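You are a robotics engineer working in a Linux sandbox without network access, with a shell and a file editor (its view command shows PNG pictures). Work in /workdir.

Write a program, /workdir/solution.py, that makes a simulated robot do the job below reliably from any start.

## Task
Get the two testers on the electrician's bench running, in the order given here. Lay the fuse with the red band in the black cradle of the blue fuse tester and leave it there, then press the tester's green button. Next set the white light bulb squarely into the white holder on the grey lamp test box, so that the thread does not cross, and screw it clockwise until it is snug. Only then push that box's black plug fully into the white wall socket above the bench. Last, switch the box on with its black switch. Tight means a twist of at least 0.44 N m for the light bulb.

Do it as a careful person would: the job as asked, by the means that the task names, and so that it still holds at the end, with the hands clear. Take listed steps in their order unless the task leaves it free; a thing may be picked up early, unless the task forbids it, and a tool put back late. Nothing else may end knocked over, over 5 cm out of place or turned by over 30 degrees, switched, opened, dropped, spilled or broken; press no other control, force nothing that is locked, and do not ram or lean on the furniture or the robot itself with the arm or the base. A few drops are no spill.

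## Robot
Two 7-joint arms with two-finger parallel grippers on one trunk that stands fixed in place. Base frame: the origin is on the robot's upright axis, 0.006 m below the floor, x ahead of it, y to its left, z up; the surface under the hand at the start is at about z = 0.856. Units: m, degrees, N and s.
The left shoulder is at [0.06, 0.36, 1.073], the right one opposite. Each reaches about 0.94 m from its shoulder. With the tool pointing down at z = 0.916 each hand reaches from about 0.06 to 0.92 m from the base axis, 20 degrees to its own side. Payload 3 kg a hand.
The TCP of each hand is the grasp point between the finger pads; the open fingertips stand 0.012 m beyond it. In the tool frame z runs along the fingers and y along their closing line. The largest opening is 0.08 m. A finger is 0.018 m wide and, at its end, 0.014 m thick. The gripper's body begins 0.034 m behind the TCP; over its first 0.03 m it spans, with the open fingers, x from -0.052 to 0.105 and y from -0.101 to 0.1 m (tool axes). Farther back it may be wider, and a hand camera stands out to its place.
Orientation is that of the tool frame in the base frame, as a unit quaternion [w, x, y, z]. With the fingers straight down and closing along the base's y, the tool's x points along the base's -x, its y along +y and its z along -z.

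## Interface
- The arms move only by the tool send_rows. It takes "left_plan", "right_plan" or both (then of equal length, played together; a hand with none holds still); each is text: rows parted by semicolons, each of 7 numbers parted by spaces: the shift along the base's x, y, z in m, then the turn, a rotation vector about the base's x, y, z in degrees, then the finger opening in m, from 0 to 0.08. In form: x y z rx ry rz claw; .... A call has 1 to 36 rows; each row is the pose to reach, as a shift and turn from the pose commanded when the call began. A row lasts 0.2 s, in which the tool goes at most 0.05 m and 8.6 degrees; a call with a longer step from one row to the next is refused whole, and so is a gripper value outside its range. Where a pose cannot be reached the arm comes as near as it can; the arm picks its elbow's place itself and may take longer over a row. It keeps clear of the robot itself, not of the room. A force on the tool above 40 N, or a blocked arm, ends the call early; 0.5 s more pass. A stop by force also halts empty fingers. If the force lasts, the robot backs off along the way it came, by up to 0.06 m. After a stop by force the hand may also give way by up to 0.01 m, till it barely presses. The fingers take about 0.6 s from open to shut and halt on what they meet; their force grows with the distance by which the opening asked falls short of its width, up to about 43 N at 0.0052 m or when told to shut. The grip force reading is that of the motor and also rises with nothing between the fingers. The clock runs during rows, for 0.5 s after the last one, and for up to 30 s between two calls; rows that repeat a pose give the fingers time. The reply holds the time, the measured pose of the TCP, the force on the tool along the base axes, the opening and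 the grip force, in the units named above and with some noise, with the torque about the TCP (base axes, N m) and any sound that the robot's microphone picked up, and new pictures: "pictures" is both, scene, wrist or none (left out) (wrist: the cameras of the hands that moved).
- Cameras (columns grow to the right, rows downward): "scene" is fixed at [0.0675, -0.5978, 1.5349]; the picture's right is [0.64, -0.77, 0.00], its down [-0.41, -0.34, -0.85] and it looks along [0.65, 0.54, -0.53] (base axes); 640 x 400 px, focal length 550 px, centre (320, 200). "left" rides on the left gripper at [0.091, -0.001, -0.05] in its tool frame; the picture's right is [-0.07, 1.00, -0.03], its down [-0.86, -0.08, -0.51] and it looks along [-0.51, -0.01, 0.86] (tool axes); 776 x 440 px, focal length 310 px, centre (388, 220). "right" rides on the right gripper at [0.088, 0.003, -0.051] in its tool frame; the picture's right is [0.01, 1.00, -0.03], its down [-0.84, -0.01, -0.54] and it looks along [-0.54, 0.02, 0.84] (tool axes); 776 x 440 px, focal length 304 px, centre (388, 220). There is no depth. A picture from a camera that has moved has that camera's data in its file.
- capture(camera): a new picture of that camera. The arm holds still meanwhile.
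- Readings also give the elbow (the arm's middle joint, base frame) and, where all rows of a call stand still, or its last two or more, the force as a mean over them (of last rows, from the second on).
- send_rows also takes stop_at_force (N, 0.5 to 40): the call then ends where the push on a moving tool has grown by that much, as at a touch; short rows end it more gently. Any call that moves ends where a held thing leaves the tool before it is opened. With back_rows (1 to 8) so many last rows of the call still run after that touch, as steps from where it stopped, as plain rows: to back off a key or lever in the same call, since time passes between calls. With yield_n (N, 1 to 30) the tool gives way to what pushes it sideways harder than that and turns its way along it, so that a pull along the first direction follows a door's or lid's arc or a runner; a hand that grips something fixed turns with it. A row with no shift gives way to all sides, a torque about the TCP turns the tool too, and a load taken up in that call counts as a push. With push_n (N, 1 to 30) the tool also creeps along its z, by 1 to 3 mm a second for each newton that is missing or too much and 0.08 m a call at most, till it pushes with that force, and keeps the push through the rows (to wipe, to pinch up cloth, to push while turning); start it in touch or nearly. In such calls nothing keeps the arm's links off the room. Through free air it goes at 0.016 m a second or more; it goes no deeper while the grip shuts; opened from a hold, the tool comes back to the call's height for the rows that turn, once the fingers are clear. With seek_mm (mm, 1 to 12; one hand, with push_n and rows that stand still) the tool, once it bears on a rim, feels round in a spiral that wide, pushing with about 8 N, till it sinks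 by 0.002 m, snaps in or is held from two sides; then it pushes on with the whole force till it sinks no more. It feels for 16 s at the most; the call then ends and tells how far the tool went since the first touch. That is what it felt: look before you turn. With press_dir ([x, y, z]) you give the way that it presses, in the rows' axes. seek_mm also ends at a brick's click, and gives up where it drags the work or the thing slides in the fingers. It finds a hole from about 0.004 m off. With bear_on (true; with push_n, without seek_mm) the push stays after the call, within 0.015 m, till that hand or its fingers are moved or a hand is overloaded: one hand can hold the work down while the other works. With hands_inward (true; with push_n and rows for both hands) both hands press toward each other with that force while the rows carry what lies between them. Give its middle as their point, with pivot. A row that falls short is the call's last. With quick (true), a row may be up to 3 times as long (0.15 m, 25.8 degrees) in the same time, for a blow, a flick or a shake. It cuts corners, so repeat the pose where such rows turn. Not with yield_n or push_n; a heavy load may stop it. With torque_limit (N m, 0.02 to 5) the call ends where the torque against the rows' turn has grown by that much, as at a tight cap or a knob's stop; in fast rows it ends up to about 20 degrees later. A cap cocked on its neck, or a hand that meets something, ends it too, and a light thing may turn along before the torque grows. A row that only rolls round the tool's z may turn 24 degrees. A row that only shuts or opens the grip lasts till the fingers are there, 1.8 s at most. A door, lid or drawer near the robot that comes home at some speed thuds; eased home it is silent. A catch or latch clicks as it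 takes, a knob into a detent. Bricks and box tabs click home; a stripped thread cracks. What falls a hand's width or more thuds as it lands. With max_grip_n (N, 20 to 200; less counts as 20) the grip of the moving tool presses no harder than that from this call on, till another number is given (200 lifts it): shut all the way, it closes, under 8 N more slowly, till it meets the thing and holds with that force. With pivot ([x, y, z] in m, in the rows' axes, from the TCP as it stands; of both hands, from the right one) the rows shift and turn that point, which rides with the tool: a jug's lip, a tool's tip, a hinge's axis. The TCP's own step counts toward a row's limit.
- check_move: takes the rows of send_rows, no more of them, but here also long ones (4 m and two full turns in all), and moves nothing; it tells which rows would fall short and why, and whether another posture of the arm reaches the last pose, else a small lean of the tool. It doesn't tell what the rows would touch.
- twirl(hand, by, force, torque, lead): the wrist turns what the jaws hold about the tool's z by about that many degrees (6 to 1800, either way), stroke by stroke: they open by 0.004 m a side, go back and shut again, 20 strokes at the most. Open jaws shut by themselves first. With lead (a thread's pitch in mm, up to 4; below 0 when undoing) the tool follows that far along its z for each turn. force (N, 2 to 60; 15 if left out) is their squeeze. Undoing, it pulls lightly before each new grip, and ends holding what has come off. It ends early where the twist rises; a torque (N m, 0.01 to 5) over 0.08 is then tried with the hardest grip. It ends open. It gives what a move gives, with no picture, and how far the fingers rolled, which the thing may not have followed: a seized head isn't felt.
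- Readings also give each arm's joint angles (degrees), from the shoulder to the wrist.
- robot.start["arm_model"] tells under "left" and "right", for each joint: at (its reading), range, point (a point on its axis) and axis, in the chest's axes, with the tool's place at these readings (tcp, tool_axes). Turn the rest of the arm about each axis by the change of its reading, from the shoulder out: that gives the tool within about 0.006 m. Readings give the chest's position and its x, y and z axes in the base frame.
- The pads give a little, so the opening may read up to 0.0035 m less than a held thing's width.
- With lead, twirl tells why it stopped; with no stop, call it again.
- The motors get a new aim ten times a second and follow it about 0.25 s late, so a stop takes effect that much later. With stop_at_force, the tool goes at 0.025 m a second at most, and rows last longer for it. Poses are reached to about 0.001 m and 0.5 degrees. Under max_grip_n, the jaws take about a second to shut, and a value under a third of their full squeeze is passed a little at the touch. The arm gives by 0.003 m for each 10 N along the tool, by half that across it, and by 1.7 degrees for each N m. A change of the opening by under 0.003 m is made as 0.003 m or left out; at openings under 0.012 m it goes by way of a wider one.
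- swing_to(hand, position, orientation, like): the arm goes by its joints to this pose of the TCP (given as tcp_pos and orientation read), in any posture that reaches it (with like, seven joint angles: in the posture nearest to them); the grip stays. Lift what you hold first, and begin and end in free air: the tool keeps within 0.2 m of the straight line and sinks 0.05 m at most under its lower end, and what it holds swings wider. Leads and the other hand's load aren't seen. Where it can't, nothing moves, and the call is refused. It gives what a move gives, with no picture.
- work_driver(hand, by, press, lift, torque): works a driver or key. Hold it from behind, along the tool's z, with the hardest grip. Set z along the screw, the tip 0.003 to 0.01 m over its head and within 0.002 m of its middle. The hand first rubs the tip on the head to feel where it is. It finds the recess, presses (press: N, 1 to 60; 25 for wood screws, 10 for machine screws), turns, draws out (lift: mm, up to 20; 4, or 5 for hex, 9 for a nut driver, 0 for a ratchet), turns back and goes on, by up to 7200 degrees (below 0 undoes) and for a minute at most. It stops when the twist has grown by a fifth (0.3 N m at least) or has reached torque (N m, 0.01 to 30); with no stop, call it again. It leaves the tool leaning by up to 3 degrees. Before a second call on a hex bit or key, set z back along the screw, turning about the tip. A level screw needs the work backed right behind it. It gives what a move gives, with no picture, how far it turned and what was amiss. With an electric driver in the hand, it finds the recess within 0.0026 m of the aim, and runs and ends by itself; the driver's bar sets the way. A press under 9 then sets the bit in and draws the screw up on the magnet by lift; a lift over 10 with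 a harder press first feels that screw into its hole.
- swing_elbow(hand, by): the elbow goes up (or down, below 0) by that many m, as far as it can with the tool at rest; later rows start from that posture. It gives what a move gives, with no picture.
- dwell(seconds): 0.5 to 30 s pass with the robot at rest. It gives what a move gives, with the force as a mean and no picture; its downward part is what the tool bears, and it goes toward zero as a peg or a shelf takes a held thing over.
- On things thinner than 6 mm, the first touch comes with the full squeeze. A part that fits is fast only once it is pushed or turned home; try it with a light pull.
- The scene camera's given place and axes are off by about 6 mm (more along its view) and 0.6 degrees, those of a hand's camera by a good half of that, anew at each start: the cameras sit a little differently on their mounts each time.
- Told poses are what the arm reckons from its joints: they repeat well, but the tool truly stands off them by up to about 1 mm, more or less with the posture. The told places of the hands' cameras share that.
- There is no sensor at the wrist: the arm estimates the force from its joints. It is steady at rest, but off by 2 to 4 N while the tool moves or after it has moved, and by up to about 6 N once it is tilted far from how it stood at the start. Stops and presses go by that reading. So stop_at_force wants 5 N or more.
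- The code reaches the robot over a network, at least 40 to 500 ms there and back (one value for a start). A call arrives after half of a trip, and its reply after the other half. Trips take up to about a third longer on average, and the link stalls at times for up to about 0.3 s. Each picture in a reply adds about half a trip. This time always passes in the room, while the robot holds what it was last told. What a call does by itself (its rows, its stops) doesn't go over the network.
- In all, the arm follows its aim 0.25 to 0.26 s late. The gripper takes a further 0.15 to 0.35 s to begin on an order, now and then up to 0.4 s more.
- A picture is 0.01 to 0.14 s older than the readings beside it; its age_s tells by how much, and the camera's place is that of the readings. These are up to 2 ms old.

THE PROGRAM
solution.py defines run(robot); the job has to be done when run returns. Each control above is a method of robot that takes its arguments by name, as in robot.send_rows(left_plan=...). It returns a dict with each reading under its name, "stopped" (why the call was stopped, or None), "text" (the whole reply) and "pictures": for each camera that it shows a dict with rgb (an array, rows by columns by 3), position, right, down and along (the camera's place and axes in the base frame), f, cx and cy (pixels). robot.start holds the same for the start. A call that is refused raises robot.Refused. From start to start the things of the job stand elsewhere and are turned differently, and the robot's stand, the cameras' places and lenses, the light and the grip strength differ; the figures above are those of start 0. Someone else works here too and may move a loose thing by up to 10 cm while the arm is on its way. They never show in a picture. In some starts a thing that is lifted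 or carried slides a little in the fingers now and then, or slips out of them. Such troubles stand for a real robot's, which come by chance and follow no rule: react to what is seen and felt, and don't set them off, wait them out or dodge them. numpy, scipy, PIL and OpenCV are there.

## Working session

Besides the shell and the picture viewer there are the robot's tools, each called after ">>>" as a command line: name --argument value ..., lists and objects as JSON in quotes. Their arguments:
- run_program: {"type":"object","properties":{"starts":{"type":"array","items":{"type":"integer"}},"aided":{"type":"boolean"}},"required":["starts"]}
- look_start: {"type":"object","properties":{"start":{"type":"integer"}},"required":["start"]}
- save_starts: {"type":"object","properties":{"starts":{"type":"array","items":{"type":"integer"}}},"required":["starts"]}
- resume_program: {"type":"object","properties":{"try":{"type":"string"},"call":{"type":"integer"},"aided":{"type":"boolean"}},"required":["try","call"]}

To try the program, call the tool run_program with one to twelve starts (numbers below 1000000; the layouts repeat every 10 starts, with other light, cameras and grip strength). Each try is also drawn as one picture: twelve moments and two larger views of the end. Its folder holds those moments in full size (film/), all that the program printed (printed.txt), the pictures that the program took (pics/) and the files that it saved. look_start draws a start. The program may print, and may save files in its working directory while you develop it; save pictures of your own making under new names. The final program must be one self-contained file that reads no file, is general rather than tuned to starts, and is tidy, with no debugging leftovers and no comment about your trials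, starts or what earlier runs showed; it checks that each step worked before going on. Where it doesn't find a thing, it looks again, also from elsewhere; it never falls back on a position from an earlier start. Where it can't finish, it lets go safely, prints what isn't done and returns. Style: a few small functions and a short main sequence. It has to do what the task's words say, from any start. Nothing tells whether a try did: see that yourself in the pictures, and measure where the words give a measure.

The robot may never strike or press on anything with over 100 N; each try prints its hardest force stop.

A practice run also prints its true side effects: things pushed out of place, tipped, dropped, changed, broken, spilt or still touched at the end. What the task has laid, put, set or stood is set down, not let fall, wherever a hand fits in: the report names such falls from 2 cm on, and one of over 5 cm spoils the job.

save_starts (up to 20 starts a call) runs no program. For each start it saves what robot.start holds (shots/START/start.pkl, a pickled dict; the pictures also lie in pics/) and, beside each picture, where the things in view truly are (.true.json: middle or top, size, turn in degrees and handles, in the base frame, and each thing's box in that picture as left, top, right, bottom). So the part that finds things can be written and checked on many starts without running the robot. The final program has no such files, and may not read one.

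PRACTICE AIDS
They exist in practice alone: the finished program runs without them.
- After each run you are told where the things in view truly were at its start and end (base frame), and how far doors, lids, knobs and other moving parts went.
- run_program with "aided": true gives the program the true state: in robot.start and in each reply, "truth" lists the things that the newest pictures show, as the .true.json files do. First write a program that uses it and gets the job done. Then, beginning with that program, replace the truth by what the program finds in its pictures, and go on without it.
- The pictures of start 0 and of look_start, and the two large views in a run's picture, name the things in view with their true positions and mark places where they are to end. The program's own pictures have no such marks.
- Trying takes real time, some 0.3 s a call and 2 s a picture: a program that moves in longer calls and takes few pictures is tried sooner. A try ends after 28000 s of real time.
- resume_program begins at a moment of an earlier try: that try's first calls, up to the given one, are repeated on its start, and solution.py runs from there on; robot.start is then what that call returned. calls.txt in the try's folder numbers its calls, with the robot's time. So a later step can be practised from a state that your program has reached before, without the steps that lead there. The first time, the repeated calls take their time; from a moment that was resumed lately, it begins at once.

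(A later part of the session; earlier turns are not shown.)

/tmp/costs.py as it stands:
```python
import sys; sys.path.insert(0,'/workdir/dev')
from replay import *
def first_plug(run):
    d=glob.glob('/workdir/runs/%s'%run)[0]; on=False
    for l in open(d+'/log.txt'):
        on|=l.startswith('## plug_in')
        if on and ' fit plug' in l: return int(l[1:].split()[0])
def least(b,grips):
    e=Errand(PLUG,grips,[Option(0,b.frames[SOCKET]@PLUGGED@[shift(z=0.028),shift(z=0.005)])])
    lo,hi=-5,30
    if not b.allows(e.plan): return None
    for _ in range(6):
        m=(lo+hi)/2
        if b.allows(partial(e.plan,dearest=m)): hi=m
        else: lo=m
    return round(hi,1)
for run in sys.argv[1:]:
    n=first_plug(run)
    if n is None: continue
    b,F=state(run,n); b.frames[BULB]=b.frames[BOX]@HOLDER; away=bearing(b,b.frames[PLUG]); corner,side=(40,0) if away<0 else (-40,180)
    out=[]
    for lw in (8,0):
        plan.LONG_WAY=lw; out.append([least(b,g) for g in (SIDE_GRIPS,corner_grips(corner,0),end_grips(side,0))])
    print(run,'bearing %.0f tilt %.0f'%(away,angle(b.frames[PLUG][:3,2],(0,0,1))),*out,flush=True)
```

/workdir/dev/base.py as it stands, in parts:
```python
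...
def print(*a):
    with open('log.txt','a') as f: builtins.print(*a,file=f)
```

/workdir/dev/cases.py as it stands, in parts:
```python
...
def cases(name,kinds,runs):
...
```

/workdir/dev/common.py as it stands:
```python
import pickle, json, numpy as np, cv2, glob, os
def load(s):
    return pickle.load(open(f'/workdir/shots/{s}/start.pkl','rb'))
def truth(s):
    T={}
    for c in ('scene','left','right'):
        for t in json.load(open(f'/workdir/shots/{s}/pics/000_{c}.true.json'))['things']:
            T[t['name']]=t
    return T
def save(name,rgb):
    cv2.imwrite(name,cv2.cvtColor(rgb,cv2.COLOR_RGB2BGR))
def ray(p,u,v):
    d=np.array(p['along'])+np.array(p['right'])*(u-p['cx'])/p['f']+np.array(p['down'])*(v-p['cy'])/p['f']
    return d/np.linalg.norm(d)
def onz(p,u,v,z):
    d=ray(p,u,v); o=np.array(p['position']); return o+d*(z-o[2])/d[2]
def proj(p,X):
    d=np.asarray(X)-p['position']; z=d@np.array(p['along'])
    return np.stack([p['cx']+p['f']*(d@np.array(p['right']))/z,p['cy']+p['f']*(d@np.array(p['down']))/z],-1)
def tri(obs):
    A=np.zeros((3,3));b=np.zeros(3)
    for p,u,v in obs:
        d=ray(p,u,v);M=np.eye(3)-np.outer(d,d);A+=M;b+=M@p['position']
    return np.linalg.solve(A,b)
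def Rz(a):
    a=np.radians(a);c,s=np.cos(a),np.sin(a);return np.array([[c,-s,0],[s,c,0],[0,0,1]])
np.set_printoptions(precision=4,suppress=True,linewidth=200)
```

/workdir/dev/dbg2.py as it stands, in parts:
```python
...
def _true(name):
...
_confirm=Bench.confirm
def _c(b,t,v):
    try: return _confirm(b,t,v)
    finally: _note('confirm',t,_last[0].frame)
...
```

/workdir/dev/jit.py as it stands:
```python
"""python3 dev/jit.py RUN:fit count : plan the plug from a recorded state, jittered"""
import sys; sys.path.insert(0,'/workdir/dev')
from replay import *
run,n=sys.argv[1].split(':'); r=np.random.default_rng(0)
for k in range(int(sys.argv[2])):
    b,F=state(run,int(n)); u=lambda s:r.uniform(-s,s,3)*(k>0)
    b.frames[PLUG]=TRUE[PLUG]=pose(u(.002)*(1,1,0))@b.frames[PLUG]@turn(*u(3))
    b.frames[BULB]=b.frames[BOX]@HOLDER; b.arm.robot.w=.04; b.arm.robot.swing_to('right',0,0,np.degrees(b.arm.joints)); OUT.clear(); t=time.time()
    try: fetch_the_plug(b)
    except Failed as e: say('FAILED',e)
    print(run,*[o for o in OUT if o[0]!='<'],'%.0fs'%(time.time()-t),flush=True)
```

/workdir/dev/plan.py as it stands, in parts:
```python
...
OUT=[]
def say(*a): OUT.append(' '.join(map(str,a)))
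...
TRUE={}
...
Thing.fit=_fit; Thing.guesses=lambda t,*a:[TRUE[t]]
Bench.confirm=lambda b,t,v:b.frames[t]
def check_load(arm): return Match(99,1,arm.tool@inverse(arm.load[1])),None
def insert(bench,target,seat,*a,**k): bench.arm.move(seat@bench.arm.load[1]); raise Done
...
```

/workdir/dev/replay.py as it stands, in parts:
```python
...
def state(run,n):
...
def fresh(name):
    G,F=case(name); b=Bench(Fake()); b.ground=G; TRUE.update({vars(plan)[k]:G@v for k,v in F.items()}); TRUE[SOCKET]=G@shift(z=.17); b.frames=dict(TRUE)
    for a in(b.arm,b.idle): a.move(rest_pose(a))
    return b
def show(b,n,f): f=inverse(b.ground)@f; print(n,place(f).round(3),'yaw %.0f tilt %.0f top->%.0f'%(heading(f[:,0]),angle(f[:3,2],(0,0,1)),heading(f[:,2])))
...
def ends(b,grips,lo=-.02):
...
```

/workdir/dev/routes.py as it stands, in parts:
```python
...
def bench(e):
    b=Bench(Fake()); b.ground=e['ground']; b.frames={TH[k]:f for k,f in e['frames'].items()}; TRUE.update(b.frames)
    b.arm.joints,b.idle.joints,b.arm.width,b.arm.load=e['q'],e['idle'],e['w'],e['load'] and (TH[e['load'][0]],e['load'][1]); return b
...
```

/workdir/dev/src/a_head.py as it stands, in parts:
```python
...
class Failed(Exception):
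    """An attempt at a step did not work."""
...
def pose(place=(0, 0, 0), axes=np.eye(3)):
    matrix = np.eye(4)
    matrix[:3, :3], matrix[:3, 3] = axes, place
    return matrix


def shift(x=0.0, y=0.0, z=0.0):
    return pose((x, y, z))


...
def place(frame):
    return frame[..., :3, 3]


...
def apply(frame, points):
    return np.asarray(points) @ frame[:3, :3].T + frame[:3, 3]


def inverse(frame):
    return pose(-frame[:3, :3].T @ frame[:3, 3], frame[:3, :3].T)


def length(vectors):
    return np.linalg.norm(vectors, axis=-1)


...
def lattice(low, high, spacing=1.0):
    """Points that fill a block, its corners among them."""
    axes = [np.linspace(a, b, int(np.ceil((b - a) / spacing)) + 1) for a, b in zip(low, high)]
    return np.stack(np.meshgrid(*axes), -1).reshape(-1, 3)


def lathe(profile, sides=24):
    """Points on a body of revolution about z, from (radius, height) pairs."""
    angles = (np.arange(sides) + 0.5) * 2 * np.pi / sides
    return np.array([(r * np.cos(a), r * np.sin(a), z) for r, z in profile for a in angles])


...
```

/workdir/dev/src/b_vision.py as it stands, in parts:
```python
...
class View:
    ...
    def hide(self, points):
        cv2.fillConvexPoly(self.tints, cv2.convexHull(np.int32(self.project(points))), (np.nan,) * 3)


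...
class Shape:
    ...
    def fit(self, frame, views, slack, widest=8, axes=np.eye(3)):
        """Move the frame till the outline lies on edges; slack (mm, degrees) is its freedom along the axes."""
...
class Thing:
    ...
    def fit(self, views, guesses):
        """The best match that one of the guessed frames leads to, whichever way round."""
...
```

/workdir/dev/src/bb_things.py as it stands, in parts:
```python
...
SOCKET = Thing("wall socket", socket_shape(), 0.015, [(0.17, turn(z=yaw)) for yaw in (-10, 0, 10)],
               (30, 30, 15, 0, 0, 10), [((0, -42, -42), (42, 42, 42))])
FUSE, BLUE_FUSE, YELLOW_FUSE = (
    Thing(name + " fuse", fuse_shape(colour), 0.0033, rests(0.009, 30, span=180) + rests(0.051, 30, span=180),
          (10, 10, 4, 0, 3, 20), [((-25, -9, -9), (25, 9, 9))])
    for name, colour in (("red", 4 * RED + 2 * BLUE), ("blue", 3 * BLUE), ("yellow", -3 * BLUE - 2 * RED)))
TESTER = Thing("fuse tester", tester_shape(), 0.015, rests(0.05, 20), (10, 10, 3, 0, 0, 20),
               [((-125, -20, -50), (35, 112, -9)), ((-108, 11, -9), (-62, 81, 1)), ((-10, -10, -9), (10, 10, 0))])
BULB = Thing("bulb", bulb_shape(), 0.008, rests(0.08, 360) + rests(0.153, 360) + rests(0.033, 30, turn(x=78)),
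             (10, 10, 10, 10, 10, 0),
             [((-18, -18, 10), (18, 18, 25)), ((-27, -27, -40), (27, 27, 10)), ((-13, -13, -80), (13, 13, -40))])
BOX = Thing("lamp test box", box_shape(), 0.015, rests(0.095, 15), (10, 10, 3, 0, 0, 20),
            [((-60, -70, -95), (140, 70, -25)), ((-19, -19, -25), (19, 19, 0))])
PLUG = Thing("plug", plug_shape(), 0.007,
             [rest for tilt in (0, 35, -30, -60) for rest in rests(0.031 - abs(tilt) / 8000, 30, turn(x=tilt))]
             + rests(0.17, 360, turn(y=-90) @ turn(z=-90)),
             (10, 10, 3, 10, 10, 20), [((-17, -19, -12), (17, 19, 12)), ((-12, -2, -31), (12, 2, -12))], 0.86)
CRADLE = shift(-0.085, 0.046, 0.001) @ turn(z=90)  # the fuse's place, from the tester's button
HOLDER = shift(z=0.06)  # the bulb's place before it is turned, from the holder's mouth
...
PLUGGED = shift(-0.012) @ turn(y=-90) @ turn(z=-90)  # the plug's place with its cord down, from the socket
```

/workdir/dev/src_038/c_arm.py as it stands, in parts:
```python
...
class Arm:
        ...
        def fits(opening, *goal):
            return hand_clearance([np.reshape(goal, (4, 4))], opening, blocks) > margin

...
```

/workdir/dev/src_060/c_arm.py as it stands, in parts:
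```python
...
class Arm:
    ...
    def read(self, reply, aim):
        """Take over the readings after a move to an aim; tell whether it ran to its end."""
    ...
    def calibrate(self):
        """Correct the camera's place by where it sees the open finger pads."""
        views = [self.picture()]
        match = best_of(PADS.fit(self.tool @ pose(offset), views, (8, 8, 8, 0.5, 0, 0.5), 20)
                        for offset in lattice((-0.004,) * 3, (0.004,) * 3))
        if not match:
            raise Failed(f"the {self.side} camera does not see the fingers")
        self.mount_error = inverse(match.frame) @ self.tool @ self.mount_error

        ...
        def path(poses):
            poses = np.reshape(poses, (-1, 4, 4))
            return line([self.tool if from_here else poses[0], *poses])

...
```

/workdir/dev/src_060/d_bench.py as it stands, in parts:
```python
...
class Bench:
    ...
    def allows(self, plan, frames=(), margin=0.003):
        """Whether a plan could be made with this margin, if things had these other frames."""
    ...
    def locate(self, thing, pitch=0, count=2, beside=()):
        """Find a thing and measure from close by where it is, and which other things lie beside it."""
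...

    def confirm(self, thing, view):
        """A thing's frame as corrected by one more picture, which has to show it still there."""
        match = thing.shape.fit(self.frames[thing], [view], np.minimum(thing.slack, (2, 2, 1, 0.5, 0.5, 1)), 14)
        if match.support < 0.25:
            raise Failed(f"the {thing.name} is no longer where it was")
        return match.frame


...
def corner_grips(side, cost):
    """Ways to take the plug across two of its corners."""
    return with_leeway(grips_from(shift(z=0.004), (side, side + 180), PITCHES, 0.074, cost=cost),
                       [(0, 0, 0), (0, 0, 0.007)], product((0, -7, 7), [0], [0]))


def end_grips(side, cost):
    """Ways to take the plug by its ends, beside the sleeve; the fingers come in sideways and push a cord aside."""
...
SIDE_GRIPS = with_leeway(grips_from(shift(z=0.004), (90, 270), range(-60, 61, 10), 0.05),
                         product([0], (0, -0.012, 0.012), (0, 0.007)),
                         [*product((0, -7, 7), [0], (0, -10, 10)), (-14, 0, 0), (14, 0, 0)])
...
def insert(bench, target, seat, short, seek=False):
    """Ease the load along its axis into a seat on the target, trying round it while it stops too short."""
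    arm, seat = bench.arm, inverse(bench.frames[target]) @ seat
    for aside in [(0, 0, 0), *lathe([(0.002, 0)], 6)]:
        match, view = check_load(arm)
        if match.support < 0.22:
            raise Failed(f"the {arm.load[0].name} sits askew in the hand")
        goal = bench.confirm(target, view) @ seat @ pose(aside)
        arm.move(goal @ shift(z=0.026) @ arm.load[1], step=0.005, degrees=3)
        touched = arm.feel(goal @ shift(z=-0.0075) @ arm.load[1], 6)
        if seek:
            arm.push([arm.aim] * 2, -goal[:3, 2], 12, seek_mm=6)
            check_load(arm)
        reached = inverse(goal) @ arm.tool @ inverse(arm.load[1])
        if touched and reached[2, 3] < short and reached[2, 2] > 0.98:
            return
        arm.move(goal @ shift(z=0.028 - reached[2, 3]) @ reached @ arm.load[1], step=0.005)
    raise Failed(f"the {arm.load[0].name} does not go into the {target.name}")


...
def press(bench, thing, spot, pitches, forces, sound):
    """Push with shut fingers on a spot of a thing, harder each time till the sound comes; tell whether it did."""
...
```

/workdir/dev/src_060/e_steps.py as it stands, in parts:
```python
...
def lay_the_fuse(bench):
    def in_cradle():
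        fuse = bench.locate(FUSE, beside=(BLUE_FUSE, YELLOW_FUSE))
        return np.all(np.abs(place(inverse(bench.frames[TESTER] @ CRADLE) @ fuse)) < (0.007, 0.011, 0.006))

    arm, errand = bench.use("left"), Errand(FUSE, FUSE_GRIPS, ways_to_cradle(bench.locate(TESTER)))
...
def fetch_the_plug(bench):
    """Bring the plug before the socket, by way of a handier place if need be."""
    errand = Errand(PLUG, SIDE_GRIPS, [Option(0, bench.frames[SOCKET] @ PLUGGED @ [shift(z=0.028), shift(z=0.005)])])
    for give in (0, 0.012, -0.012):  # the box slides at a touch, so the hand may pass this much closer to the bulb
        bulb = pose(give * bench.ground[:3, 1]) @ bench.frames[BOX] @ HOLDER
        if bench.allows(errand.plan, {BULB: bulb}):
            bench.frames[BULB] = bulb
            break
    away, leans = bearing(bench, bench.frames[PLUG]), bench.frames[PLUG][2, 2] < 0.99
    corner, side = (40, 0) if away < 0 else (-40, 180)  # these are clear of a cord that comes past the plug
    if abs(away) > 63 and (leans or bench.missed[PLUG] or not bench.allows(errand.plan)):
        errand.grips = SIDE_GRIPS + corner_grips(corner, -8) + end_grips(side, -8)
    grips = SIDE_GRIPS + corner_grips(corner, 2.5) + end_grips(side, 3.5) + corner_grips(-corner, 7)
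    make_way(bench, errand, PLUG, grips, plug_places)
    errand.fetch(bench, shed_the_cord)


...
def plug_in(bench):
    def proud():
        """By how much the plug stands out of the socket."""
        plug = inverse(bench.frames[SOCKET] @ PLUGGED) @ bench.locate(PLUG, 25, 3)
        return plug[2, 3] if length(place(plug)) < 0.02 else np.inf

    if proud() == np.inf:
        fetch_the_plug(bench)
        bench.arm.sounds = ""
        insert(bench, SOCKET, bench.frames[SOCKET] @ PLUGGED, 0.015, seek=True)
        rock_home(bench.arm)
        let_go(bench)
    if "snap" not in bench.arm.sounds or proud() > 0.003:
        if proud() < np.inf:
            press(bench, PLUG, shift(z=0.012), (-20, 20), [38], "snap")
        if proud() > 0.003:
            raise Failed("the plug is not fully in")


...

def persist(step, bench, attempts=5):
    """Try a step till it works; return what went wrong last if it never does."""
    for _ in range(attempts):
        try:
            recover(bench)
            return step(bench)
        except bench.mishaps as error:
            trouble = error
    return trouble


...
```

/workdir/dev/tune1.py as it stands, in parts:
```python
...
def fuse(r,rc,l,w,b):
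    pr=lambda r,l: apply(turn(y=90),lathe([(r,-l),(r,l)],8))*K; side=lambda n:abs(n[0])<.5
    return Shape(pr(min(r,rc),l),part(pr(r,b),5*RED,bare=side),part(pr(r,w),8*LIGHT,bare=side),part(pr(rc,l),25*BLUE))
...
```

```bash
cd /workdir && python3 - <<'E'
import sys; sys.path.insert(0,'dev'); from sub import *
sub('c','''        if not match:
            raise Failed(f"the {self.side} camera''','''        if match.support < 0.4:
            raise Failed(f"the {self.side} camera''')
sub('d','''    def confirm(self, thing, view):
        """A thing's frame as corrected by one more picture, which has to show it still there."""
        match = thing.shape.fit(self.frames[thing], [view], np.minimum(thing.slack, (2, 2, 1, 0.5, 0.5, 1)), 14)
''','''    def confirm(self, thing, view, give=1.0):
        """A thing's frame as corrected by one more picture, which has to show it still there."""
        match = thing.shape.fit(self.frames[thing], [view], give * np.minimum(thing.slack, (2, 2, 1, 0.5, 0.5, 1)), 14)
''')
sub('d','bench.confirm(target, view) @ seat','bench.confirm(target, view, 0.15) @ seat')
sub('d','lathe([(0.002, 0)], 6)]','lathe([(0.006 if seek else 0.002, 0)], 6)]')
sub('e','''        fuse = bench.locate(FUSE, beside=(BLUE_FUSE, YELLOW_FUSE))
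        return np.all(np.abs(place(inverse(bench.frames[TESTER] @ CRADLE) @ fuse)) < (0.007, 0.011, 0.006))
''','''        fuse = inverse(bench.frames[TESTER] @ CRADLE) @ bench.locate(FUSE, beside=(BLUE_FUSE, YELLOW_FUSE))
        return np.all(np.abs(place(fuse)) < (0.007, 0.011, 0.0045)) and abs(fuse[2, 0]) < 0.12
''')
E
sed -i 's/^def _c(b,t,v):/def _c(b,t,v,*a):/; s/return _confirm(b,t,v)/return _confirm(b,t,v,*a)/' dev/dbg2.py; sed -i 's/Bench.confirm=lambda b,t,v:/Bench.confirm=lambda b,t,v,*a:/' dev/plan.py
cat > /tmp/c.py <<'E'
import sys; sys.path.insert(0,'/workdir/dev')
from cases import *
exec(open('/workdir/dev/dbg2.py').read().split('def _err')[0])
for th in (TESTER,BOX,SOCKET):
    R=[]; last=None
    for c in cases(th.name,['fit','confirm'],['02','03','04','05','06']):
        if c.kind=='fit': last=c; continue
        if last is None or last.id.split('#')[0]!=c.id.split('#')[0]: continue
        TRUTH=c.T; p=_true(th.name)[0]; r=[]
        # hide the load roughly
        c.views[0].hide(apply(c.views[0].tool,lattice((-.025,-.02,-.02),(.025,.02,.03))))
        for g in (.02,.07,.15,.3,1):
            m=th.shape.fit(last.frame,c.views,g*np.minimum(th.slack,(2,2,1,.5,.5,1)),14); r+=[1000*length(place(m.frame)-p),m.support]
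        R.append(r); last=None
    R=np.array(R); print(th.name,len(R),'err',np.percentile(R[:,::2],[50,90,100],axis=0).round(1).tolist(),'sup',np.percentile(R[:,1::2],[0,10],axis=0).round(2).tolist())
R=[]
for d in sorted(glob.glob('/workdir/runs/0[2-6]*/fits.pkl')):
    T=None
    for kind,n,fr,V in pickle.load(open(d,'rb')):
        if n=='fuse tester' and kind=='fit': T=fr
        if n=='red fuse' and kind=='fit' and T is not None:
            f=inverse(T@CRADLE)@fr
            if length(place(f))<.02: R.append([*(1000*place(f)),f[2,0]])
print(len(R)); print(np.percentile(R,[0,5,50,90,95,100],axis=0).round(2))
E
python3 /tmp/c.py & for n in 28 33 38 43; do python3 dev/jit.py 060_start102:$n 1; done; wait
```

```text
060_start102 [c0.2 -51/1/+0.0>-66/0/-0.0 gap54/27 o50 0s] put plug [-0.19 -0.14] -150 [c0.8 114/30/+0.5>-6/60/-0.9 gap37/20 o50 0s] shed 2 114/30/+0.5 7s
060_start102 [c0.0 -62/6/+0.1>-77/6/+0.1 gap53/20 o50 0s] put plug [-0.19 -0.2 ] -160 [c0.8 104/24/+0.4>-6/60/-0.9 gap20/20 o50 0s] shed 6 104/24/+0.4 6s
060_start102 [c0.0 -74/0/+0.0>-74/0/-0.0 gap54/23 o50 1s] put plug [-0.19 -0.17] -159 [c0.8 106/30/+0.5>-6/60/-0.9 gap25/20 o50 0s] shed 7 106/30/+0.5 7s
fuse tester 44 err [[1.6, 1.6, 1.7, 1.7, 1.9], [2.3, 2.3, 2.2, 2.2, 2.4], [2.7, 2.9, 3.0, 3.2, 5.3]] sup [[0.07, 0.1, 0.19, 0.24, 0.35], [0.1, 0.22, 0.31, 0.36, 0.42]]
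lamp test box 70 err [[1.3, 1.3, 1.3, 1.1, 1.1], [2.0, 2.0, 1.9, 1.8, 2.1], [2.3, 2.2, 2.1, 2.2, 2.5]] sup [[0.12, 0.12, 0.29, 0.37, 0.38], [0.18, 0.22, 0.36, 0.41, 0.45]]
wall socket 45 err [[1.2, 1.2, 1.2, 1.2, 1.6], [1.8, 1.9, 1.8, 1.8, 2.7], [2.4, 2.4, 2.3, 2.3, 5.8]] sup [[0.04, 0.05, 0.12, 0.27, 0.35], [0.1, 0.1, 0.25, 0.34, 0.43]]
43
[[-7.06 -7.32 -2.34 -0.2 ]
 [-4.84 -2.19 -1.69 -0.04]
 [ 0.32  0.28  0.13 -0.01]
 [ 3.39  2.46  0.87  0.01]
 [ 4.21  2.89  1.36  0.02]
 [ 5.57  9.39  5.02  0.03]]
060_start102 [c0.0 113/1/+0.0>98/1/+0.0 gap54/21 o50 0s] put plug [-0.19 -0.17] -166 [c0.8 99/30/+0.5>-6/60/-0.9 gap21/20 o50 0s] shed 14 99/30/+0.5 6s
```

```bash
cd /workdir && python3 - <<'E'
import sys; sys.path.insert(0,'dev'); from sub import *
sub('d','def confirm(self, thing, view, give=1.0)','def confirm(self, thing, view)')
sub('d','give * np.minimum','np.minimum')
sub('d','''        goal = bench.confirm(target, view, 0.15) @ seat @ pose(aside)
''','''        seen = bench.confirm(target, view)  # less exact, but a try may have moved the target
        goal = (seen if any(aside) else bench.frames[target]) @ seat @ pose(aside)
''')
E
cat > /tmp/w.py <<'E'
import sys; sys.path.insert(0,'/workdir/dev')
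from replay import *
for n in (28,33,43):
    b,F=state('060_start102',n); b.frames[BULB]=TRUE[BULB]=b.frames[BOX]@HOLDER
    show(b,'plug',b.frames[PLUG]); ends(b,[v[:1] for v in SIDE_GRIPS],-.012)
show(b,'box',b.frames[BOX])
E
python3 /tmp/w.py
```

```text
plug [-0.101 -0.184  0.031] yaw -135 tilt 1 top->-36
   130/11/+0.2 -6/80/-1.0 ['46 back w / 93 side w', '5 bulb unreach', '-12 bulb unreach']
   129/21/+0.4 -6/70/-0.9 ['26 back w unreach', '16 bulb / 101 bulb', '5 bulb / 103 parts ']
plug [-0.111 -0.202  0.03 ] yaw -145 tilt 6 top->124
   120/4/+0.1 -6/80/-1.0 ['53 bench / 106 side w', '5 bulb unreach', '-12 bulb unreach']
   119/14/+0.2 -6/70/-0.9 ['47 back w unreach', '16 bulb / 101 bulb', '5 bulb / 103 parts ']
   119/24/+0.4 -6/60/-0.9 ['38 back w unreach', '31 bulb / 117 bulb', '20 bulb / 120 bulb']
plug [-0.143 -0.221  0.03 ] yaw -151 tilt 1 top->57
   117/10/+0.2 -6/80/-1.0 ['49 side w / 102 side w', '5 bulb unreach', '-12 bulb unreach']
   115/20/+0.3 -6/70/-0.9 ['32 side w / 45 side w', '16 bulb / 101 bulb', '5 bulb / 103 parts ']
box [-0.159  0.086  0.095] yaw -172 tilt 0 top->0
```

```bash
cd /workdir && for s in 101 103 104 105 106 109; do A='## plug_in' W=120 dev/lg 060_start$s 'FAILED|chose cost [^0]|chose cost 0.[^0]|fit plug|^##|snap'; done;  printf '%s\n' 060_start102 044_start2 060_start109 060_start103 060_start100 060_start108 060_start106 060_start101 | timeout 560 xargs -P2 -n1 python3 /tmp/costs.py
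```

```text
=== 060_start101
## plug_in call 160 cpu 39
#27 [173] fit plug sup 0.74 ev 146 err [0.5 0.3 0.2] yaw -61 tilt 1.9 (true -61 1)
# chose cost 6.5 -10/23/0.3 -> -17/109/0.9 gap 5 7 open 0.050
!203 r t 401.4 [0.8309, -0.4077, 1.017] F [-30.7, 2.9, 6.1] M [-0.38, -0.11, 0.68] w 0.036 {'push_n': 30} snap 
#34 [216] fit plug sup 0.68 ev 142 err [-0.2 0.7 -0.3] yaw -93 tilt 90.8 (true -92 90)
## switch_on call 216 cpu 48
=== 060_start103
## plug_in call 154 cpu 41
#29 [163] fit plug sup 0.66 ev 124 err [0.9 -0.2 0.6] yaw 113 tilt 11.2 (true 113 11)
# chose cost 3.0 34/42/-0.6 -> -12/60/0.9 gap 7 32 open 0.050
!185 r t 369.5 [0.8021, -0.4604, 1.031] F [-36.8, 4.5, -0.4] M [-0.37, -0.02, -0.51] w 0.0355 {'push_n': 30} snap 
#36 [198] fit plug sup 0.75 ev 186 err [-0.4 0.1 0.2] yaw -93 tilt 89.3 (true -93 90)
## switch_on call 198 cpu 48
# chose cost 3.5 27/40/-0.6 -> 22/40/-0.6 gap 20 open 0.080
# chose cost 1.5 60/43/0.6 -> 8/15/0.1 gap 10 open 0.030
=== 060_start104
## plug_in call 167 cpu 42
#28 [177] fit plug sup 0.76 ev 184 err [0.6 1.2 0.6] yaw 20 tilt 22.2 (true 19 22)
# chose cost 8.0 9/30/-0.4 -> -21/30/-0.4 gap 20 32 open 0.074
## set_down call 189 cpu 61
#32 [202] fit plug sup 0.68 ev 152 err [-0.1 0.9 0.8] yaw -24 tilt 19.7 (true -24 20)
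# chose cost -7.8 95/15/-0.1 -> 13/84/-0.6 gap 36 39 open 0.074
!225 r t 455.9 [0.939, -0.3283, 1.021] F [-30.7, 8.3, 3.0] M [0.03, 1.0, -1.17] w 0.0537 {'push_n': 30} snap 
#39 [241] fit plug sup 0.62 ev 128 err [-0.5 0.9 0.3] yaw -85 tilt 88.6 (true -85 90)
## switch_on call 241 cpu 69
# chose cost 0.1 -45/45/0.7 -> -45/9/0.2 gap 8 open 0.030
=== 060_start105
## plug_in call 163 cpu 45
#31 [175] fit plug sup 0.63 ev 120 err [-0.7 1.5 0.6] yaw 50 tilt 4.6 (true 49 2)
# chose cost 0.5 -47/16/-0.3 -> -4/70/0.9 gap 14 36 open 0.050
!197 r t 358.1 [0.8083, -0.4393, 1.0213] F [-30.6, 3.6, 2.5] M [0.07, -0.54, -0.13] w 0.0361 {'push_n': 30} snap 
#38 [209] fit plug sup 0.66 ev 142 err [-0.1 1. -0.3] yaw -94 tilt 90.4 (true -94 90)
## switch_on call 209 cpu 53
# chose cost 0.1 43/45/0.7 -> 43/9/0.2 gap 13 open 0.030
=== 060_start106
## plug_in call 181 cpu 46
#36 [193] fit plug sup 0.56 ev 95 err [0.6 0.3 0.4] yaw -90 tilt 1.0 (true -91 1)
# chose cost 2.2 56/16/-0.2 -> 11/100/-1.0 gap 13 8 open 0.050
#! FAILED the right hand finds no clear way
#43 [232] fit plug sup 0.64 ev 131 err [1.3 0.5 -0.1] yaw -90 tilt 87.6 (true -91 89)
# chose cost 0.5 11/70/-0.8 -> 11/70/-0.8 gap 34 open 0.000
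!238 r t 411.3 [0.7507, -0.4322, 1.0085] F [-7.1, -0.1, 2.9] M [-0.09, 0.1, 0.05] w 0.0 {'force': 38} snap 
#45 [249] fit plug sup 0.68 ev 145 err [1. 0.1 0.1] yaw -93 tilt 89.2 (true -92 90)
## switch_on call 249 cpu 56
# chose cost 5.0 30/20/-0.3 -> 5/20/-0.3 gap 17 open 0.080
# chose cost 1.6 58/47/0.7 -> 21/17/0.1 gap 6 open 0.030
=== 060_start109
## plug_in call 154 cpu 43
#31 [165] fit plug sup 0.71 ev 150 err [-0.9 0.3 1.] yaw 159 tilt 3.6 (true 161 0)
# chose cost 8.8 21/37/-0.6 -> 6/37/-0.6 gap 21 26 open 0.074
## set_down call 174 cpu 62
#35 [185] fit plug sup 0.71 ev 155 err [-0.8 0.2 0.8] yaw 151 tilt 2.8 (true 152 1)
# chose cost -7.0 -32/38/-0.6 -> 47/90/-0.0 gap 16 36 open 0.052
!214 r t 410.7 [0.9587, -0.2368, 1.0255] F [-24.8, -2.0, 1.4] M [-0.1, -0.2, -0.46] w 0.04 {'push_n': 30} snap 
#42 [227] fit plug sup 0.68 ev 153 err [-0.3 -0.3 0.6] yaw -85 tilt 89.8 (true -84 89)
## switch_on call 227 cpu 70
# chose cost 0.2 11/30/0.5 -> -169/6/-0.1 gap 7 open 0.030
060_start102 bearing -4 tilt 1 [None, 5.9, 3.8] [None, 5.4, 3.2]
044_start2 bearing -4 tilt 0 [None, 5.9, 3.8] [None, 4.8, 3.2]
060_start109 bearing 70 tilt 4 [None, None, None] [None, None, None]
060_start103 bearing 50 tilt 11 [6.5, None, None] [6.5, None, None]
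060_start108 bearing -108 tilt 2 [10.9, None, None] [10.9, None, None]
060_start106 bearing -123 tilt 1 [5.9, None, None] [5.9, None, None]
060_start101 bearing -77 tilt 2 [13.0, 7.6, None] [13.0, 5.4, None]
060_start100 bearing 8 tilt 2 [2.7, 2.7, 4.8] [2.7, 2.7, 2.7]
```

```bash
cd /workdir && A='## plug_in' W=150 dev/lg 060_start106 '^[!#]|^.2[012][0-9] send' | sed -n 3,32p; grep -h -E "^.(18[6-9]|19[0-3]) " runs/060_start108/log.txt | sed "s/'press_dir[^]]*]//" | cut -c1-330; sed -n '187,192p' runs/060_start108/calls.txt | cut -c1-200; grep -h "'push_n': 30" runs/0[3-6]*/log.txt | sed "s/.*F \[/F [/; s/ q \[.*}//; s/stopped in //; s/(right hand): the force on the tool passed its limit//" | cut -c1-90
```

```text
#36 [193] fit plug sup 0.56 ev 95 err [0.6 0.3 0.4] yaw -90 tilt 1.0 (true -91 1)
# chose cost 2.2 56/16/-0.2 -> 11/100/-1.0 gap 13 8 open 0.050
#37 [197] confirm plug sup 0.61 ev 42 err [1. 0.5 -0.5] yaw -90 tilt 1.0 (true -91 1)
.200 r t 343.3 [0.7347, -0.4847, 0.8867] F [0.6, -1.0, 0.6] M [0.02, -0.04, -0.18] w 0.0391 
#! FAILED the right hand finds no clear way
#38 [201] held plug sup 0.47 ev 9 err [-1.5 -0.5 0.] yaw -89 tilt 1.8 (true -87 3)
# slide [2.6 0.7 -2.2] [-2. 0.6 -0.5] w 0.0391
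# chose cost 0.0 9/100/-1.0 -> 9/100/-1.0 gap 8 open 0.049
# chose cost 0.0 9/100/-1.0 -> 9/100/-1.0 gap 8 open 0.049
#39 [210] held plug sup 0.40 ev 6 err [-0.9 -0.8 -1.8] yaw -93 tilt 89.9 (true -91 89)
# slide [0. 0.4 -0.1] [-0. -0. 0.1] w 0.039
#40 [211] held plug sup 0.38 ev 5 err [-0.9 -0.7 -1.8] yaw -93 tilt 89.9 (true -91 89)
# slide [0. 0.1 0.] [-0. -0. 0.1] w 0.039
#41 [211] confirm wall socket sup 0.47 ev 22 err [-0.1 0.1 0.1] yaw -4 tilt 0.0 (true -92 90)
.212 r t 356.8 [0.7492, -0.4271, 1.0143] F [-2.4, -2.7, 0.5] M [-0.05, 0.22, 0.13] w 0.0389 
!213 r t 358.8 [0.757, -0.4287, 1.0131] F [-4.0, -2.5, -1.5] M [-0.16, 0.1, -0.1] w 0.0389 {'force': 6} 
!214 r t 367.2 [0.7669, -0.4302, 1.0119] F [-2.0, -1.9, 1.0] M [-0.23, 0.24, 0.04] w 0.0378 {'push_n': 12, 'seek_mm': 6} 
#42 [215] held plug sup 0.55 ev 11 err [2.3 -0.1 -1.2] yaw -91 tilt 80.5 (true -90 89)
# slide [-1.6 -0.7 4.3] [-3.5 10.2 1.4] w 0.0378
.216 r t 373.1 [0.772, -0.4298, 1.0112] F [-27.4, 2.2, 10.1] M [-0.38, -0.05, -1.64] w 0.0369 {'push_n': 30} 
.217 r t 378.6 [0.7727, -0.43, 1.011] F [-27.8, 4.5, 10.7] M [-0.02, 0.25, -2.06] w 0.0366 {'push_n': 30} 
.218 r t 380.4 [0.7707, -0.4237, 1.011] F [-34.7, 10.6, 10.8] M [-0.17, 0.16, -0.88] w 0.0503 
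.219 r t 382.0 [0.712, -0.4347, 0.9956] F [-1.1, -1.1, 0.7] M [0.02, 0.06, 0.15] w 0.0526 
.225 r t 391.2 [0.7353, -0.4557, 1.133] F [-1.9, 0.3, 1.4] M [0.02, -0.17, -0.21] w 0.0796 
#43 [232] fit plug sup 0.64 ev 131 err [1.3 0.5 -0.1] yaw -90 tilt 87.6 (true -91 89)
# chose cost 0.5 11/70/-0.8 -> 11/70/-0.8 gap 34 open 0.000
#44 [236] confirm plug sup 0.62 ev 43 err [1. 0.4 0.1] yaw -90 tilt 87.7 (true -91 89)
!238 r t 411.3 [0.7507, -0.4322, 1.0085] F [-7.1, -0.1, 2.9] M [-0.09, 0.1, 0.05] w 0.0 {'force': 38} snap 
#45 [249] fit plug sup 0.68 ev 145 err [1. 0.1 0.1] yaw -93 tilt 89.2 (true -92 90)
## switch_on call 249 cpu 56
!186 send_rows r t 423.5 [0.8743, -0.4664, 1.0058] F [-1.8, -0.1, -0.3] M [-0.29, -0.09, 0.09] w 0.0372 q [-41, 49, 37, 87, -50, 4, 15]  {'stop_at_force': 6}  stopped in row 9 (right hand): the force on the tool changed by as much as was asked; the commanded pose now lies on the row's lin
!187 send_rows r t 430.4 [0.8806, -0.4674, 1.0064] F [-1.8, -0.6, 0.7] M [0.0, 0.06, 0.24] w 0.0371 q [-41, 50, 38, 86, -49, 6, 13]  {'push_n': 12, , 'seek_mm': 6}  stopped in row 2 (right hand): it sank and bears again, or is held from two sides; the commanded pose is now the measured one
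.188 picture 43
.189 send_rows r t 437.4 [0.889, -0.4675, 1.0075] F [-27.1, 4.5, 0.3] M [-0.03, -0.25, -0.51] w 0.0373 q [-39, 51, 37, 83, -50, 6, 15]  {'push_n': 30, }  
!190 send_rows r t 441.2 [0.8921, -0.4672, 1.0074] F [-10.4, 3.3, 2.1] M [0.45, 0.51, 0.02] w 0.0367 q [-35, 50, 30, 82, -53, 2, 24]  {'push_n': 30, }  stopped in row 15 (right hand): the force on the tool passed its limit at 45 N (the readings are from after the stop); the command
.191 send_rows r t 444.2 [0.8921, -0.4672, 1.0075] F [-0.8, -0.2, -0.4] M [-0.07, 0.14, 0.27] w 0.0527 q [-35, 50, 31, 82, -53, 2, 23]    
.192 send_rows r t 446.3 [0.8369, -0.4702, 1.0474] F [-1.3, 0.7, -0.8] M [-0.11, 0.11, 0.13] w 0.0527 q [-43, 38, 34, 98, -52, -2, 24]    
.193 swing_to r t 449.1 [0.8706, -0.4731, 1.0931] F [1.3, 1.0, -1.3] M [-0.17, 0.12, 0.08] w 0.0527 q [-43, 42, 46, 82, -46, 29, 16] dq 0.3   
187 430.4 s send_rows
188 430.9 s capture
189 437.4 s send_rows
190 441.2 s send_rows
191 444.2 s send_rows
192 446.3 s send_rows
F [4.1, -0.5, -3.0] M [0.73, -0.32, -0.63] w 0.0357  row 2 (right hand): it sank and bears
F [-30.2, 3.6, -2.9] M [0.47, -0.12, -0.68] w 0.0365 snap 
F [-13.7, -4.8, 1.6] M [0.39, -0.08, 0.0] w 0.036  
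F [-30.3, -6.0, -0.5] M [0.36, -0.17, 0.36] w 0.036 snap 
F [-4.4, 3.3, -1.8] M [0.27, -0.28, -0.41] w 0.0354  row 2 (right hand): it sank and bears
F [-4.9, 0.8, 0.7] M [0.38, -0.2, -0.42] w 0.0354  
F [-1.1, -0.9, -1.6] M [0.48, -0.24, -0.08] w 0.0354  row 2 (right hand): it sank and bear
F [-30.3, 8.0, -2.7] M [-0.02, -0.29, -0.56] w 0.0354  
F [-30.2, 6.6, -12.6] M [0.41, -0.33, 0.57] w 0.0357  
F [-1.4, 1.3, -6.5] M [0.5, -0.72, 0.2] w 0.0539 snap row 2 (right hand): it sank and bear
F [-3.5, -0.4, -3.7] M [0.13, 0.3, -0.12] w 0.0359  row 2  at 48 N (the readings are from 
F [-1.2, -0.6, 1.0] M [0.17, 0.88, -0.04] w 0.0359  row 3  at 50 N (the readings are from 
F [0.7, 0.0, 0.2] M [0.22, 0.89, -0.02] w 0.0359  row 3  at 59 N (the readings are from af
F [-3.0, -0.2, -1.1] M [-0.02, -0.21, -0.48] w 0.0361 snap row 2 (right hand): it sank and
F [-36.9, -0.7, -7.5] M [0.61, -0.67, -0.21] w 0.0539  
F [-8.4, 3.1, -3.1] M [0.46, -0.14, 0.15] w 0.0536  row 5  at 51 N (the readings are from 
F [-29.3, 7.4, -1.9] M [0.11, 0.38, -1.14] w 0.0378 snap 
F [-26.4, 1.3, 4.6] M [0.03, -0.08, 2.0] w 0.0362  
F [-3.8, 0.6, 1.8] M [0.15, -0.06, 0.38] w 0.0365 snap row 11  at 41 N (the readings are f
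F [-27.6, 0.7, 2.7] M [-0.03, -0.41, 0.12] w 0.0539  
F [-25.9, 3.5, -7.4] M [-0.84, -0.65, 0.34] w 0.0539  
F [-31.0, -1.5, 1.7] M [0.01, 0.44, -0.79] w 0.0359 snap 
F [-29.8, 3.1, 5.5] M [0.18, 0.53, -0.56] w 0.0361 snap 
F [-28.1, -3.6, -3.4] M [0.03, 0.27, 0.62] w 0.0355 snap 
F [-26.3, -5.8, 3.8] M [-0.28, 0.15, 0.29] w 0.0359 snap 
F [-27.5, 8.5, 3.5] M [-0.27, -0.45, -2.55] w 0.0366  
F [0.5, 4.7, 0.1] M [-0.24, -0.36, -0.65] w 0.0365  row 10  at 44 N (the readings are from
F [-32.2, 2.6, -1.1] M [-0.31, -0.68, -0.6] w 0.036 snap 
F [-31.6, -2.5, 1.9] M [-0.04, -0.33, 0.35] w 0.036 snap 
F [-26.8, 0.3, -2.5] M [-0.24, 0.43, 0.14] w 0.0359  
F [-27.8, 1.0, -1.3] M [-0.08, 0.07, 0.11] w 0.0359  
F [-31.5, -5.1, 1.8] M [-0.17, 1.16, -0.27] w 0.0538 snap 
F [-28.3, -4.1, 0.0] M [-0.15, -0.26, -0.5] w 0.0532 snap 
F [-34.9, 1.6, 1.1] M [-0.45, -0.24, -0.35] w 0.0531 snap 
F [-27.5, -1.3, 2.5] M [-0.02, -0.02, -0.15] w 0.0363 snap 
F [-29.9, -6.9, 5.0] M [0.19, -0.4, 0.29] w 0.0403 snap 
F [-31.6, -3.7, 4.6] M [-0.22, -0.15, 0.36] w 0.0538 snap 
F [-10.8, 0.3, 5.5] M [-0.13, 0.29, 0.02] w 0.036 snap row 17  at 45 N (the readings are f
F [-30.4, -8.5, 0.5] M [0.22, -0.16, 0.55] w 0.0407 snap 
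F [-30.7, 2.9, 6.1] M [-0.38, -0.11, 0.68] w 0.036 snap 
F [-36.8, 4.5, -0.4] M [-0.37, -0.02, -0.51] w 0.0355 snap 
F [-30.7, 8.3, 3.0] M [0.03, 1.0, -1.17] w 0.0537 snap 
F [-30.6, 3.6, 2.5] M [0.07, -0.54, -0.13] w 0.0361 snap 
F [-27.4, 2.2, 10.1] M [-0.38, -0.05, -1.64] w 0.0369  
F [-27.8, 4.5, 10.7] M [-0.02, 0.25, -2.06] w 0.0366  
F [-27.1, 4.5, 0.3] M [-0.03, -0.25, -0.51] w 0.0373  
F [-10.4, 3.3, 2.1] M [0.45, 0.51, 0.02] w 0.0367  row 15  at 45 N (the readings are from 
F [-24.8, -2.0, 1.4] M [-0.1, -0.2, -0.46] w 0.04 snap 
F [-27.0, -6.8, 0.3] M [-0.01, -0.46, -0.22] w 0.04 snap 
```

```bash
cd /workdir && python3 - <<'E'
import sys; sys.path.insert(0,'dev'); from sub import *
sub('e','''        errand.grips = SIDE_GRIPS + corner_grips(corner, -8) + end_grips(side, -8)
    grips = SIDE_GRIPS + corner_grips(corner, 2.5) + end_grips(side, 3.5) + corner_grips(-corner, 7)
''','''        errand.grips = SIDE_GRIPS + corner_grips(corner, -8) + end_grips(side, -8)
    elif not bench.allows(errand.plan):
        errand.grips = SIDE_GRIPS + end_grips(0, 1) + end_grips(180, 1)
    grips = SIDE_GRIPS + corner_grips(corner, 2.5) + end_grips(side, 3.5) + corner_grips(-corner, 7)
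''')
sub('e','(-20, 20), [38]','(-44, -32, -20, 20, 32, 44), [38]')
sub('e','attempts=5','attempts=8')
E
cat > /tmp/w.py <<'E'
import sys; sys.path.insert(0,'/workdir/dev')
from replay import *
for name in sys.argv[1:]:
    b=fresh(name); TRUE[BULB]=b.frames[BULB]=b.frames[BOX]@HOLDER; TRUE[PLUG]=b.frames[PLUG]=b.frames[SOCKET]@PLUGGED@shift(z=.005); OUT.clear(); b.arm.robot.w=0
    try: press(b,PLUG,shift(z=0.012),(-44,-32,-20,20,32,44),[38],'snap')
    except Failed as e: say('FAILED',e)
    print(name,*OUT)
E
python3 /tmp/w.py 0 1 2 3 4 5 6 7 8 9 18 28 38 48 58 13 23 & dev/pp plug 2 12 1022 3 13 23 33 | sed 's/<[^>]*> //g'; wait; python3 dev/jit.py 060_start102:28 3
```

```text
0 [c0.8 7/58/-0.8>7/58/-0.8 gap48 o0 1s]
1 [c0.5 18/90/-0.0>18/90/-0.0 gap50 o0 1s]
2 [c1.1 -6/46/-0.7>-6/46/-0.7 gap35 o0 0s]
3 [c0.5 17/90/-0.0>17/90/-0.0 gap50 o0 1s]
4 [c0.8 5/58/-0.8>5/58/-0.8 gap48 o0 1s]
5 [c0.5 16/90/-0.0>16/90/-0.0 gap50 o0 1s]
6 [c1.1 -2/46/-0.7>-2/46/-0.7 gap36 o0 1s]
7 [c0.8 5/58/-0.8>5/58/-0.8 gap48 o0 1s]
8 [c1.1 24/53/+0.6>24/53/+0.6 gap27 o0 0s]
9 [c0.5 26/90/-0.0>26/90/-0.0 gap50 o0 1s]
18 [c0.8 26/75/+0.4>26/75/+0.4 gap19 o0 0s]
28 [c1.1 24/53/+0.6>24/53/+0.6 gap27 o0 0s]
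38 [c1.1 24/53/+0.6>24/53/+0.6 gap27 o0 0s]
48 [c1.1 24/53/+0.6>24/53/+0.6 gap27 o0 0s]
58 [c0.8 26/75/+0.4>26/75/+0.4 gap19 o0 0s]
13 [c0.5 17/90/-0.0>17/90/-0.0 gap50 o0 1s]
23 [c0.8 -3/58/-0.8>-3/58/-0.8 gap48 o0 1s]
ok  2 plug [c1.8 39/30/+0.5>24/90/-0.0 gap28/9 o52 1s] shed -4 39/30/+0.5 calls 25 3s
ok  12 plug [c1.8 39/30/+0.5>24/90/-0.0 gap28/9 o52 1s] shed -4 39/30/+0.5 calls 26 3s
ok  1022 plug [c1.8 39/30/+0.5>24/90/-0.0 gap28/9 o52 1s] shed -4 39/30/+0.5 calls 26 3s
ok  3 plug [c3.0 40/44/-0.6>-11/60/+0.9 gap8/32 o50 1s] shed 24 40/44/-0.6 calls 30 5s
ok  13 plug [c3.0 40/44/-0.6>-11/60/+0.9 gap8/32 o50 0s] shed 24 40/44/-0.6 calls 29 3s
ok  23 plug [c3.0 40/44/-0.6>-11/60/+0.9 gap8/32 o50 0s] shed 24 40/44/-0.6 calls 26 2s
ok  33 plug [c3.0 40/44/-0.6>-11/60/+0.9 gap8/32 o50 0s] shed 24 40/44/-0.6 calls 30 2s
060_start102 [c1.8 40/30/+0.5>24/90/-0.0 gap27/10 o52 1s] shed -4 40/30/+0.5 1s
060_start102 [c1.8 33/32/+0.5>24/90/-0.0 gap30/10 o52 1s] shed -0 33/32/+0.5 1s
060_start102 [c1.8 44/32/+0.5>24/90/-0.0 gap11/10 o52 1s] shed -4 44/32/+0.5 1s
```

```bash
cd /workdir && dev/mk && wc -l solution.py dev/src/* && python3 -c "import ast;ast.parse(open('solution.py').read())" && cat dev/mk
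```

```text
  1531 solution.py
   113 dev/src/a_head.py
   196 dev/src/b_vision.py
    96 dev/src/bb_things.py
   314 dev/src/c_arm.py
   455 dev/src/d_bench.py
   242 dev/src/e_steps.py
  2947 total
#!/bin/bash
# usage: dev/mk [extra files]  -> solution.py (with debug hooks);  dev/mk final -> clean
cd /workdir; if [ "$1" = final ]; then cat dev/src/a_* dev/src/b_* dev/src/bb_* dev/src/[c-e]_* > solution.py; else cat dev/src/a_* dev/src/b_* dev/src/bb_* dev/src/[c-e]_* "$@" dev/dbg.py dev/dbg2.py > solution.py; fi; python3 -B -c "import solution"
```

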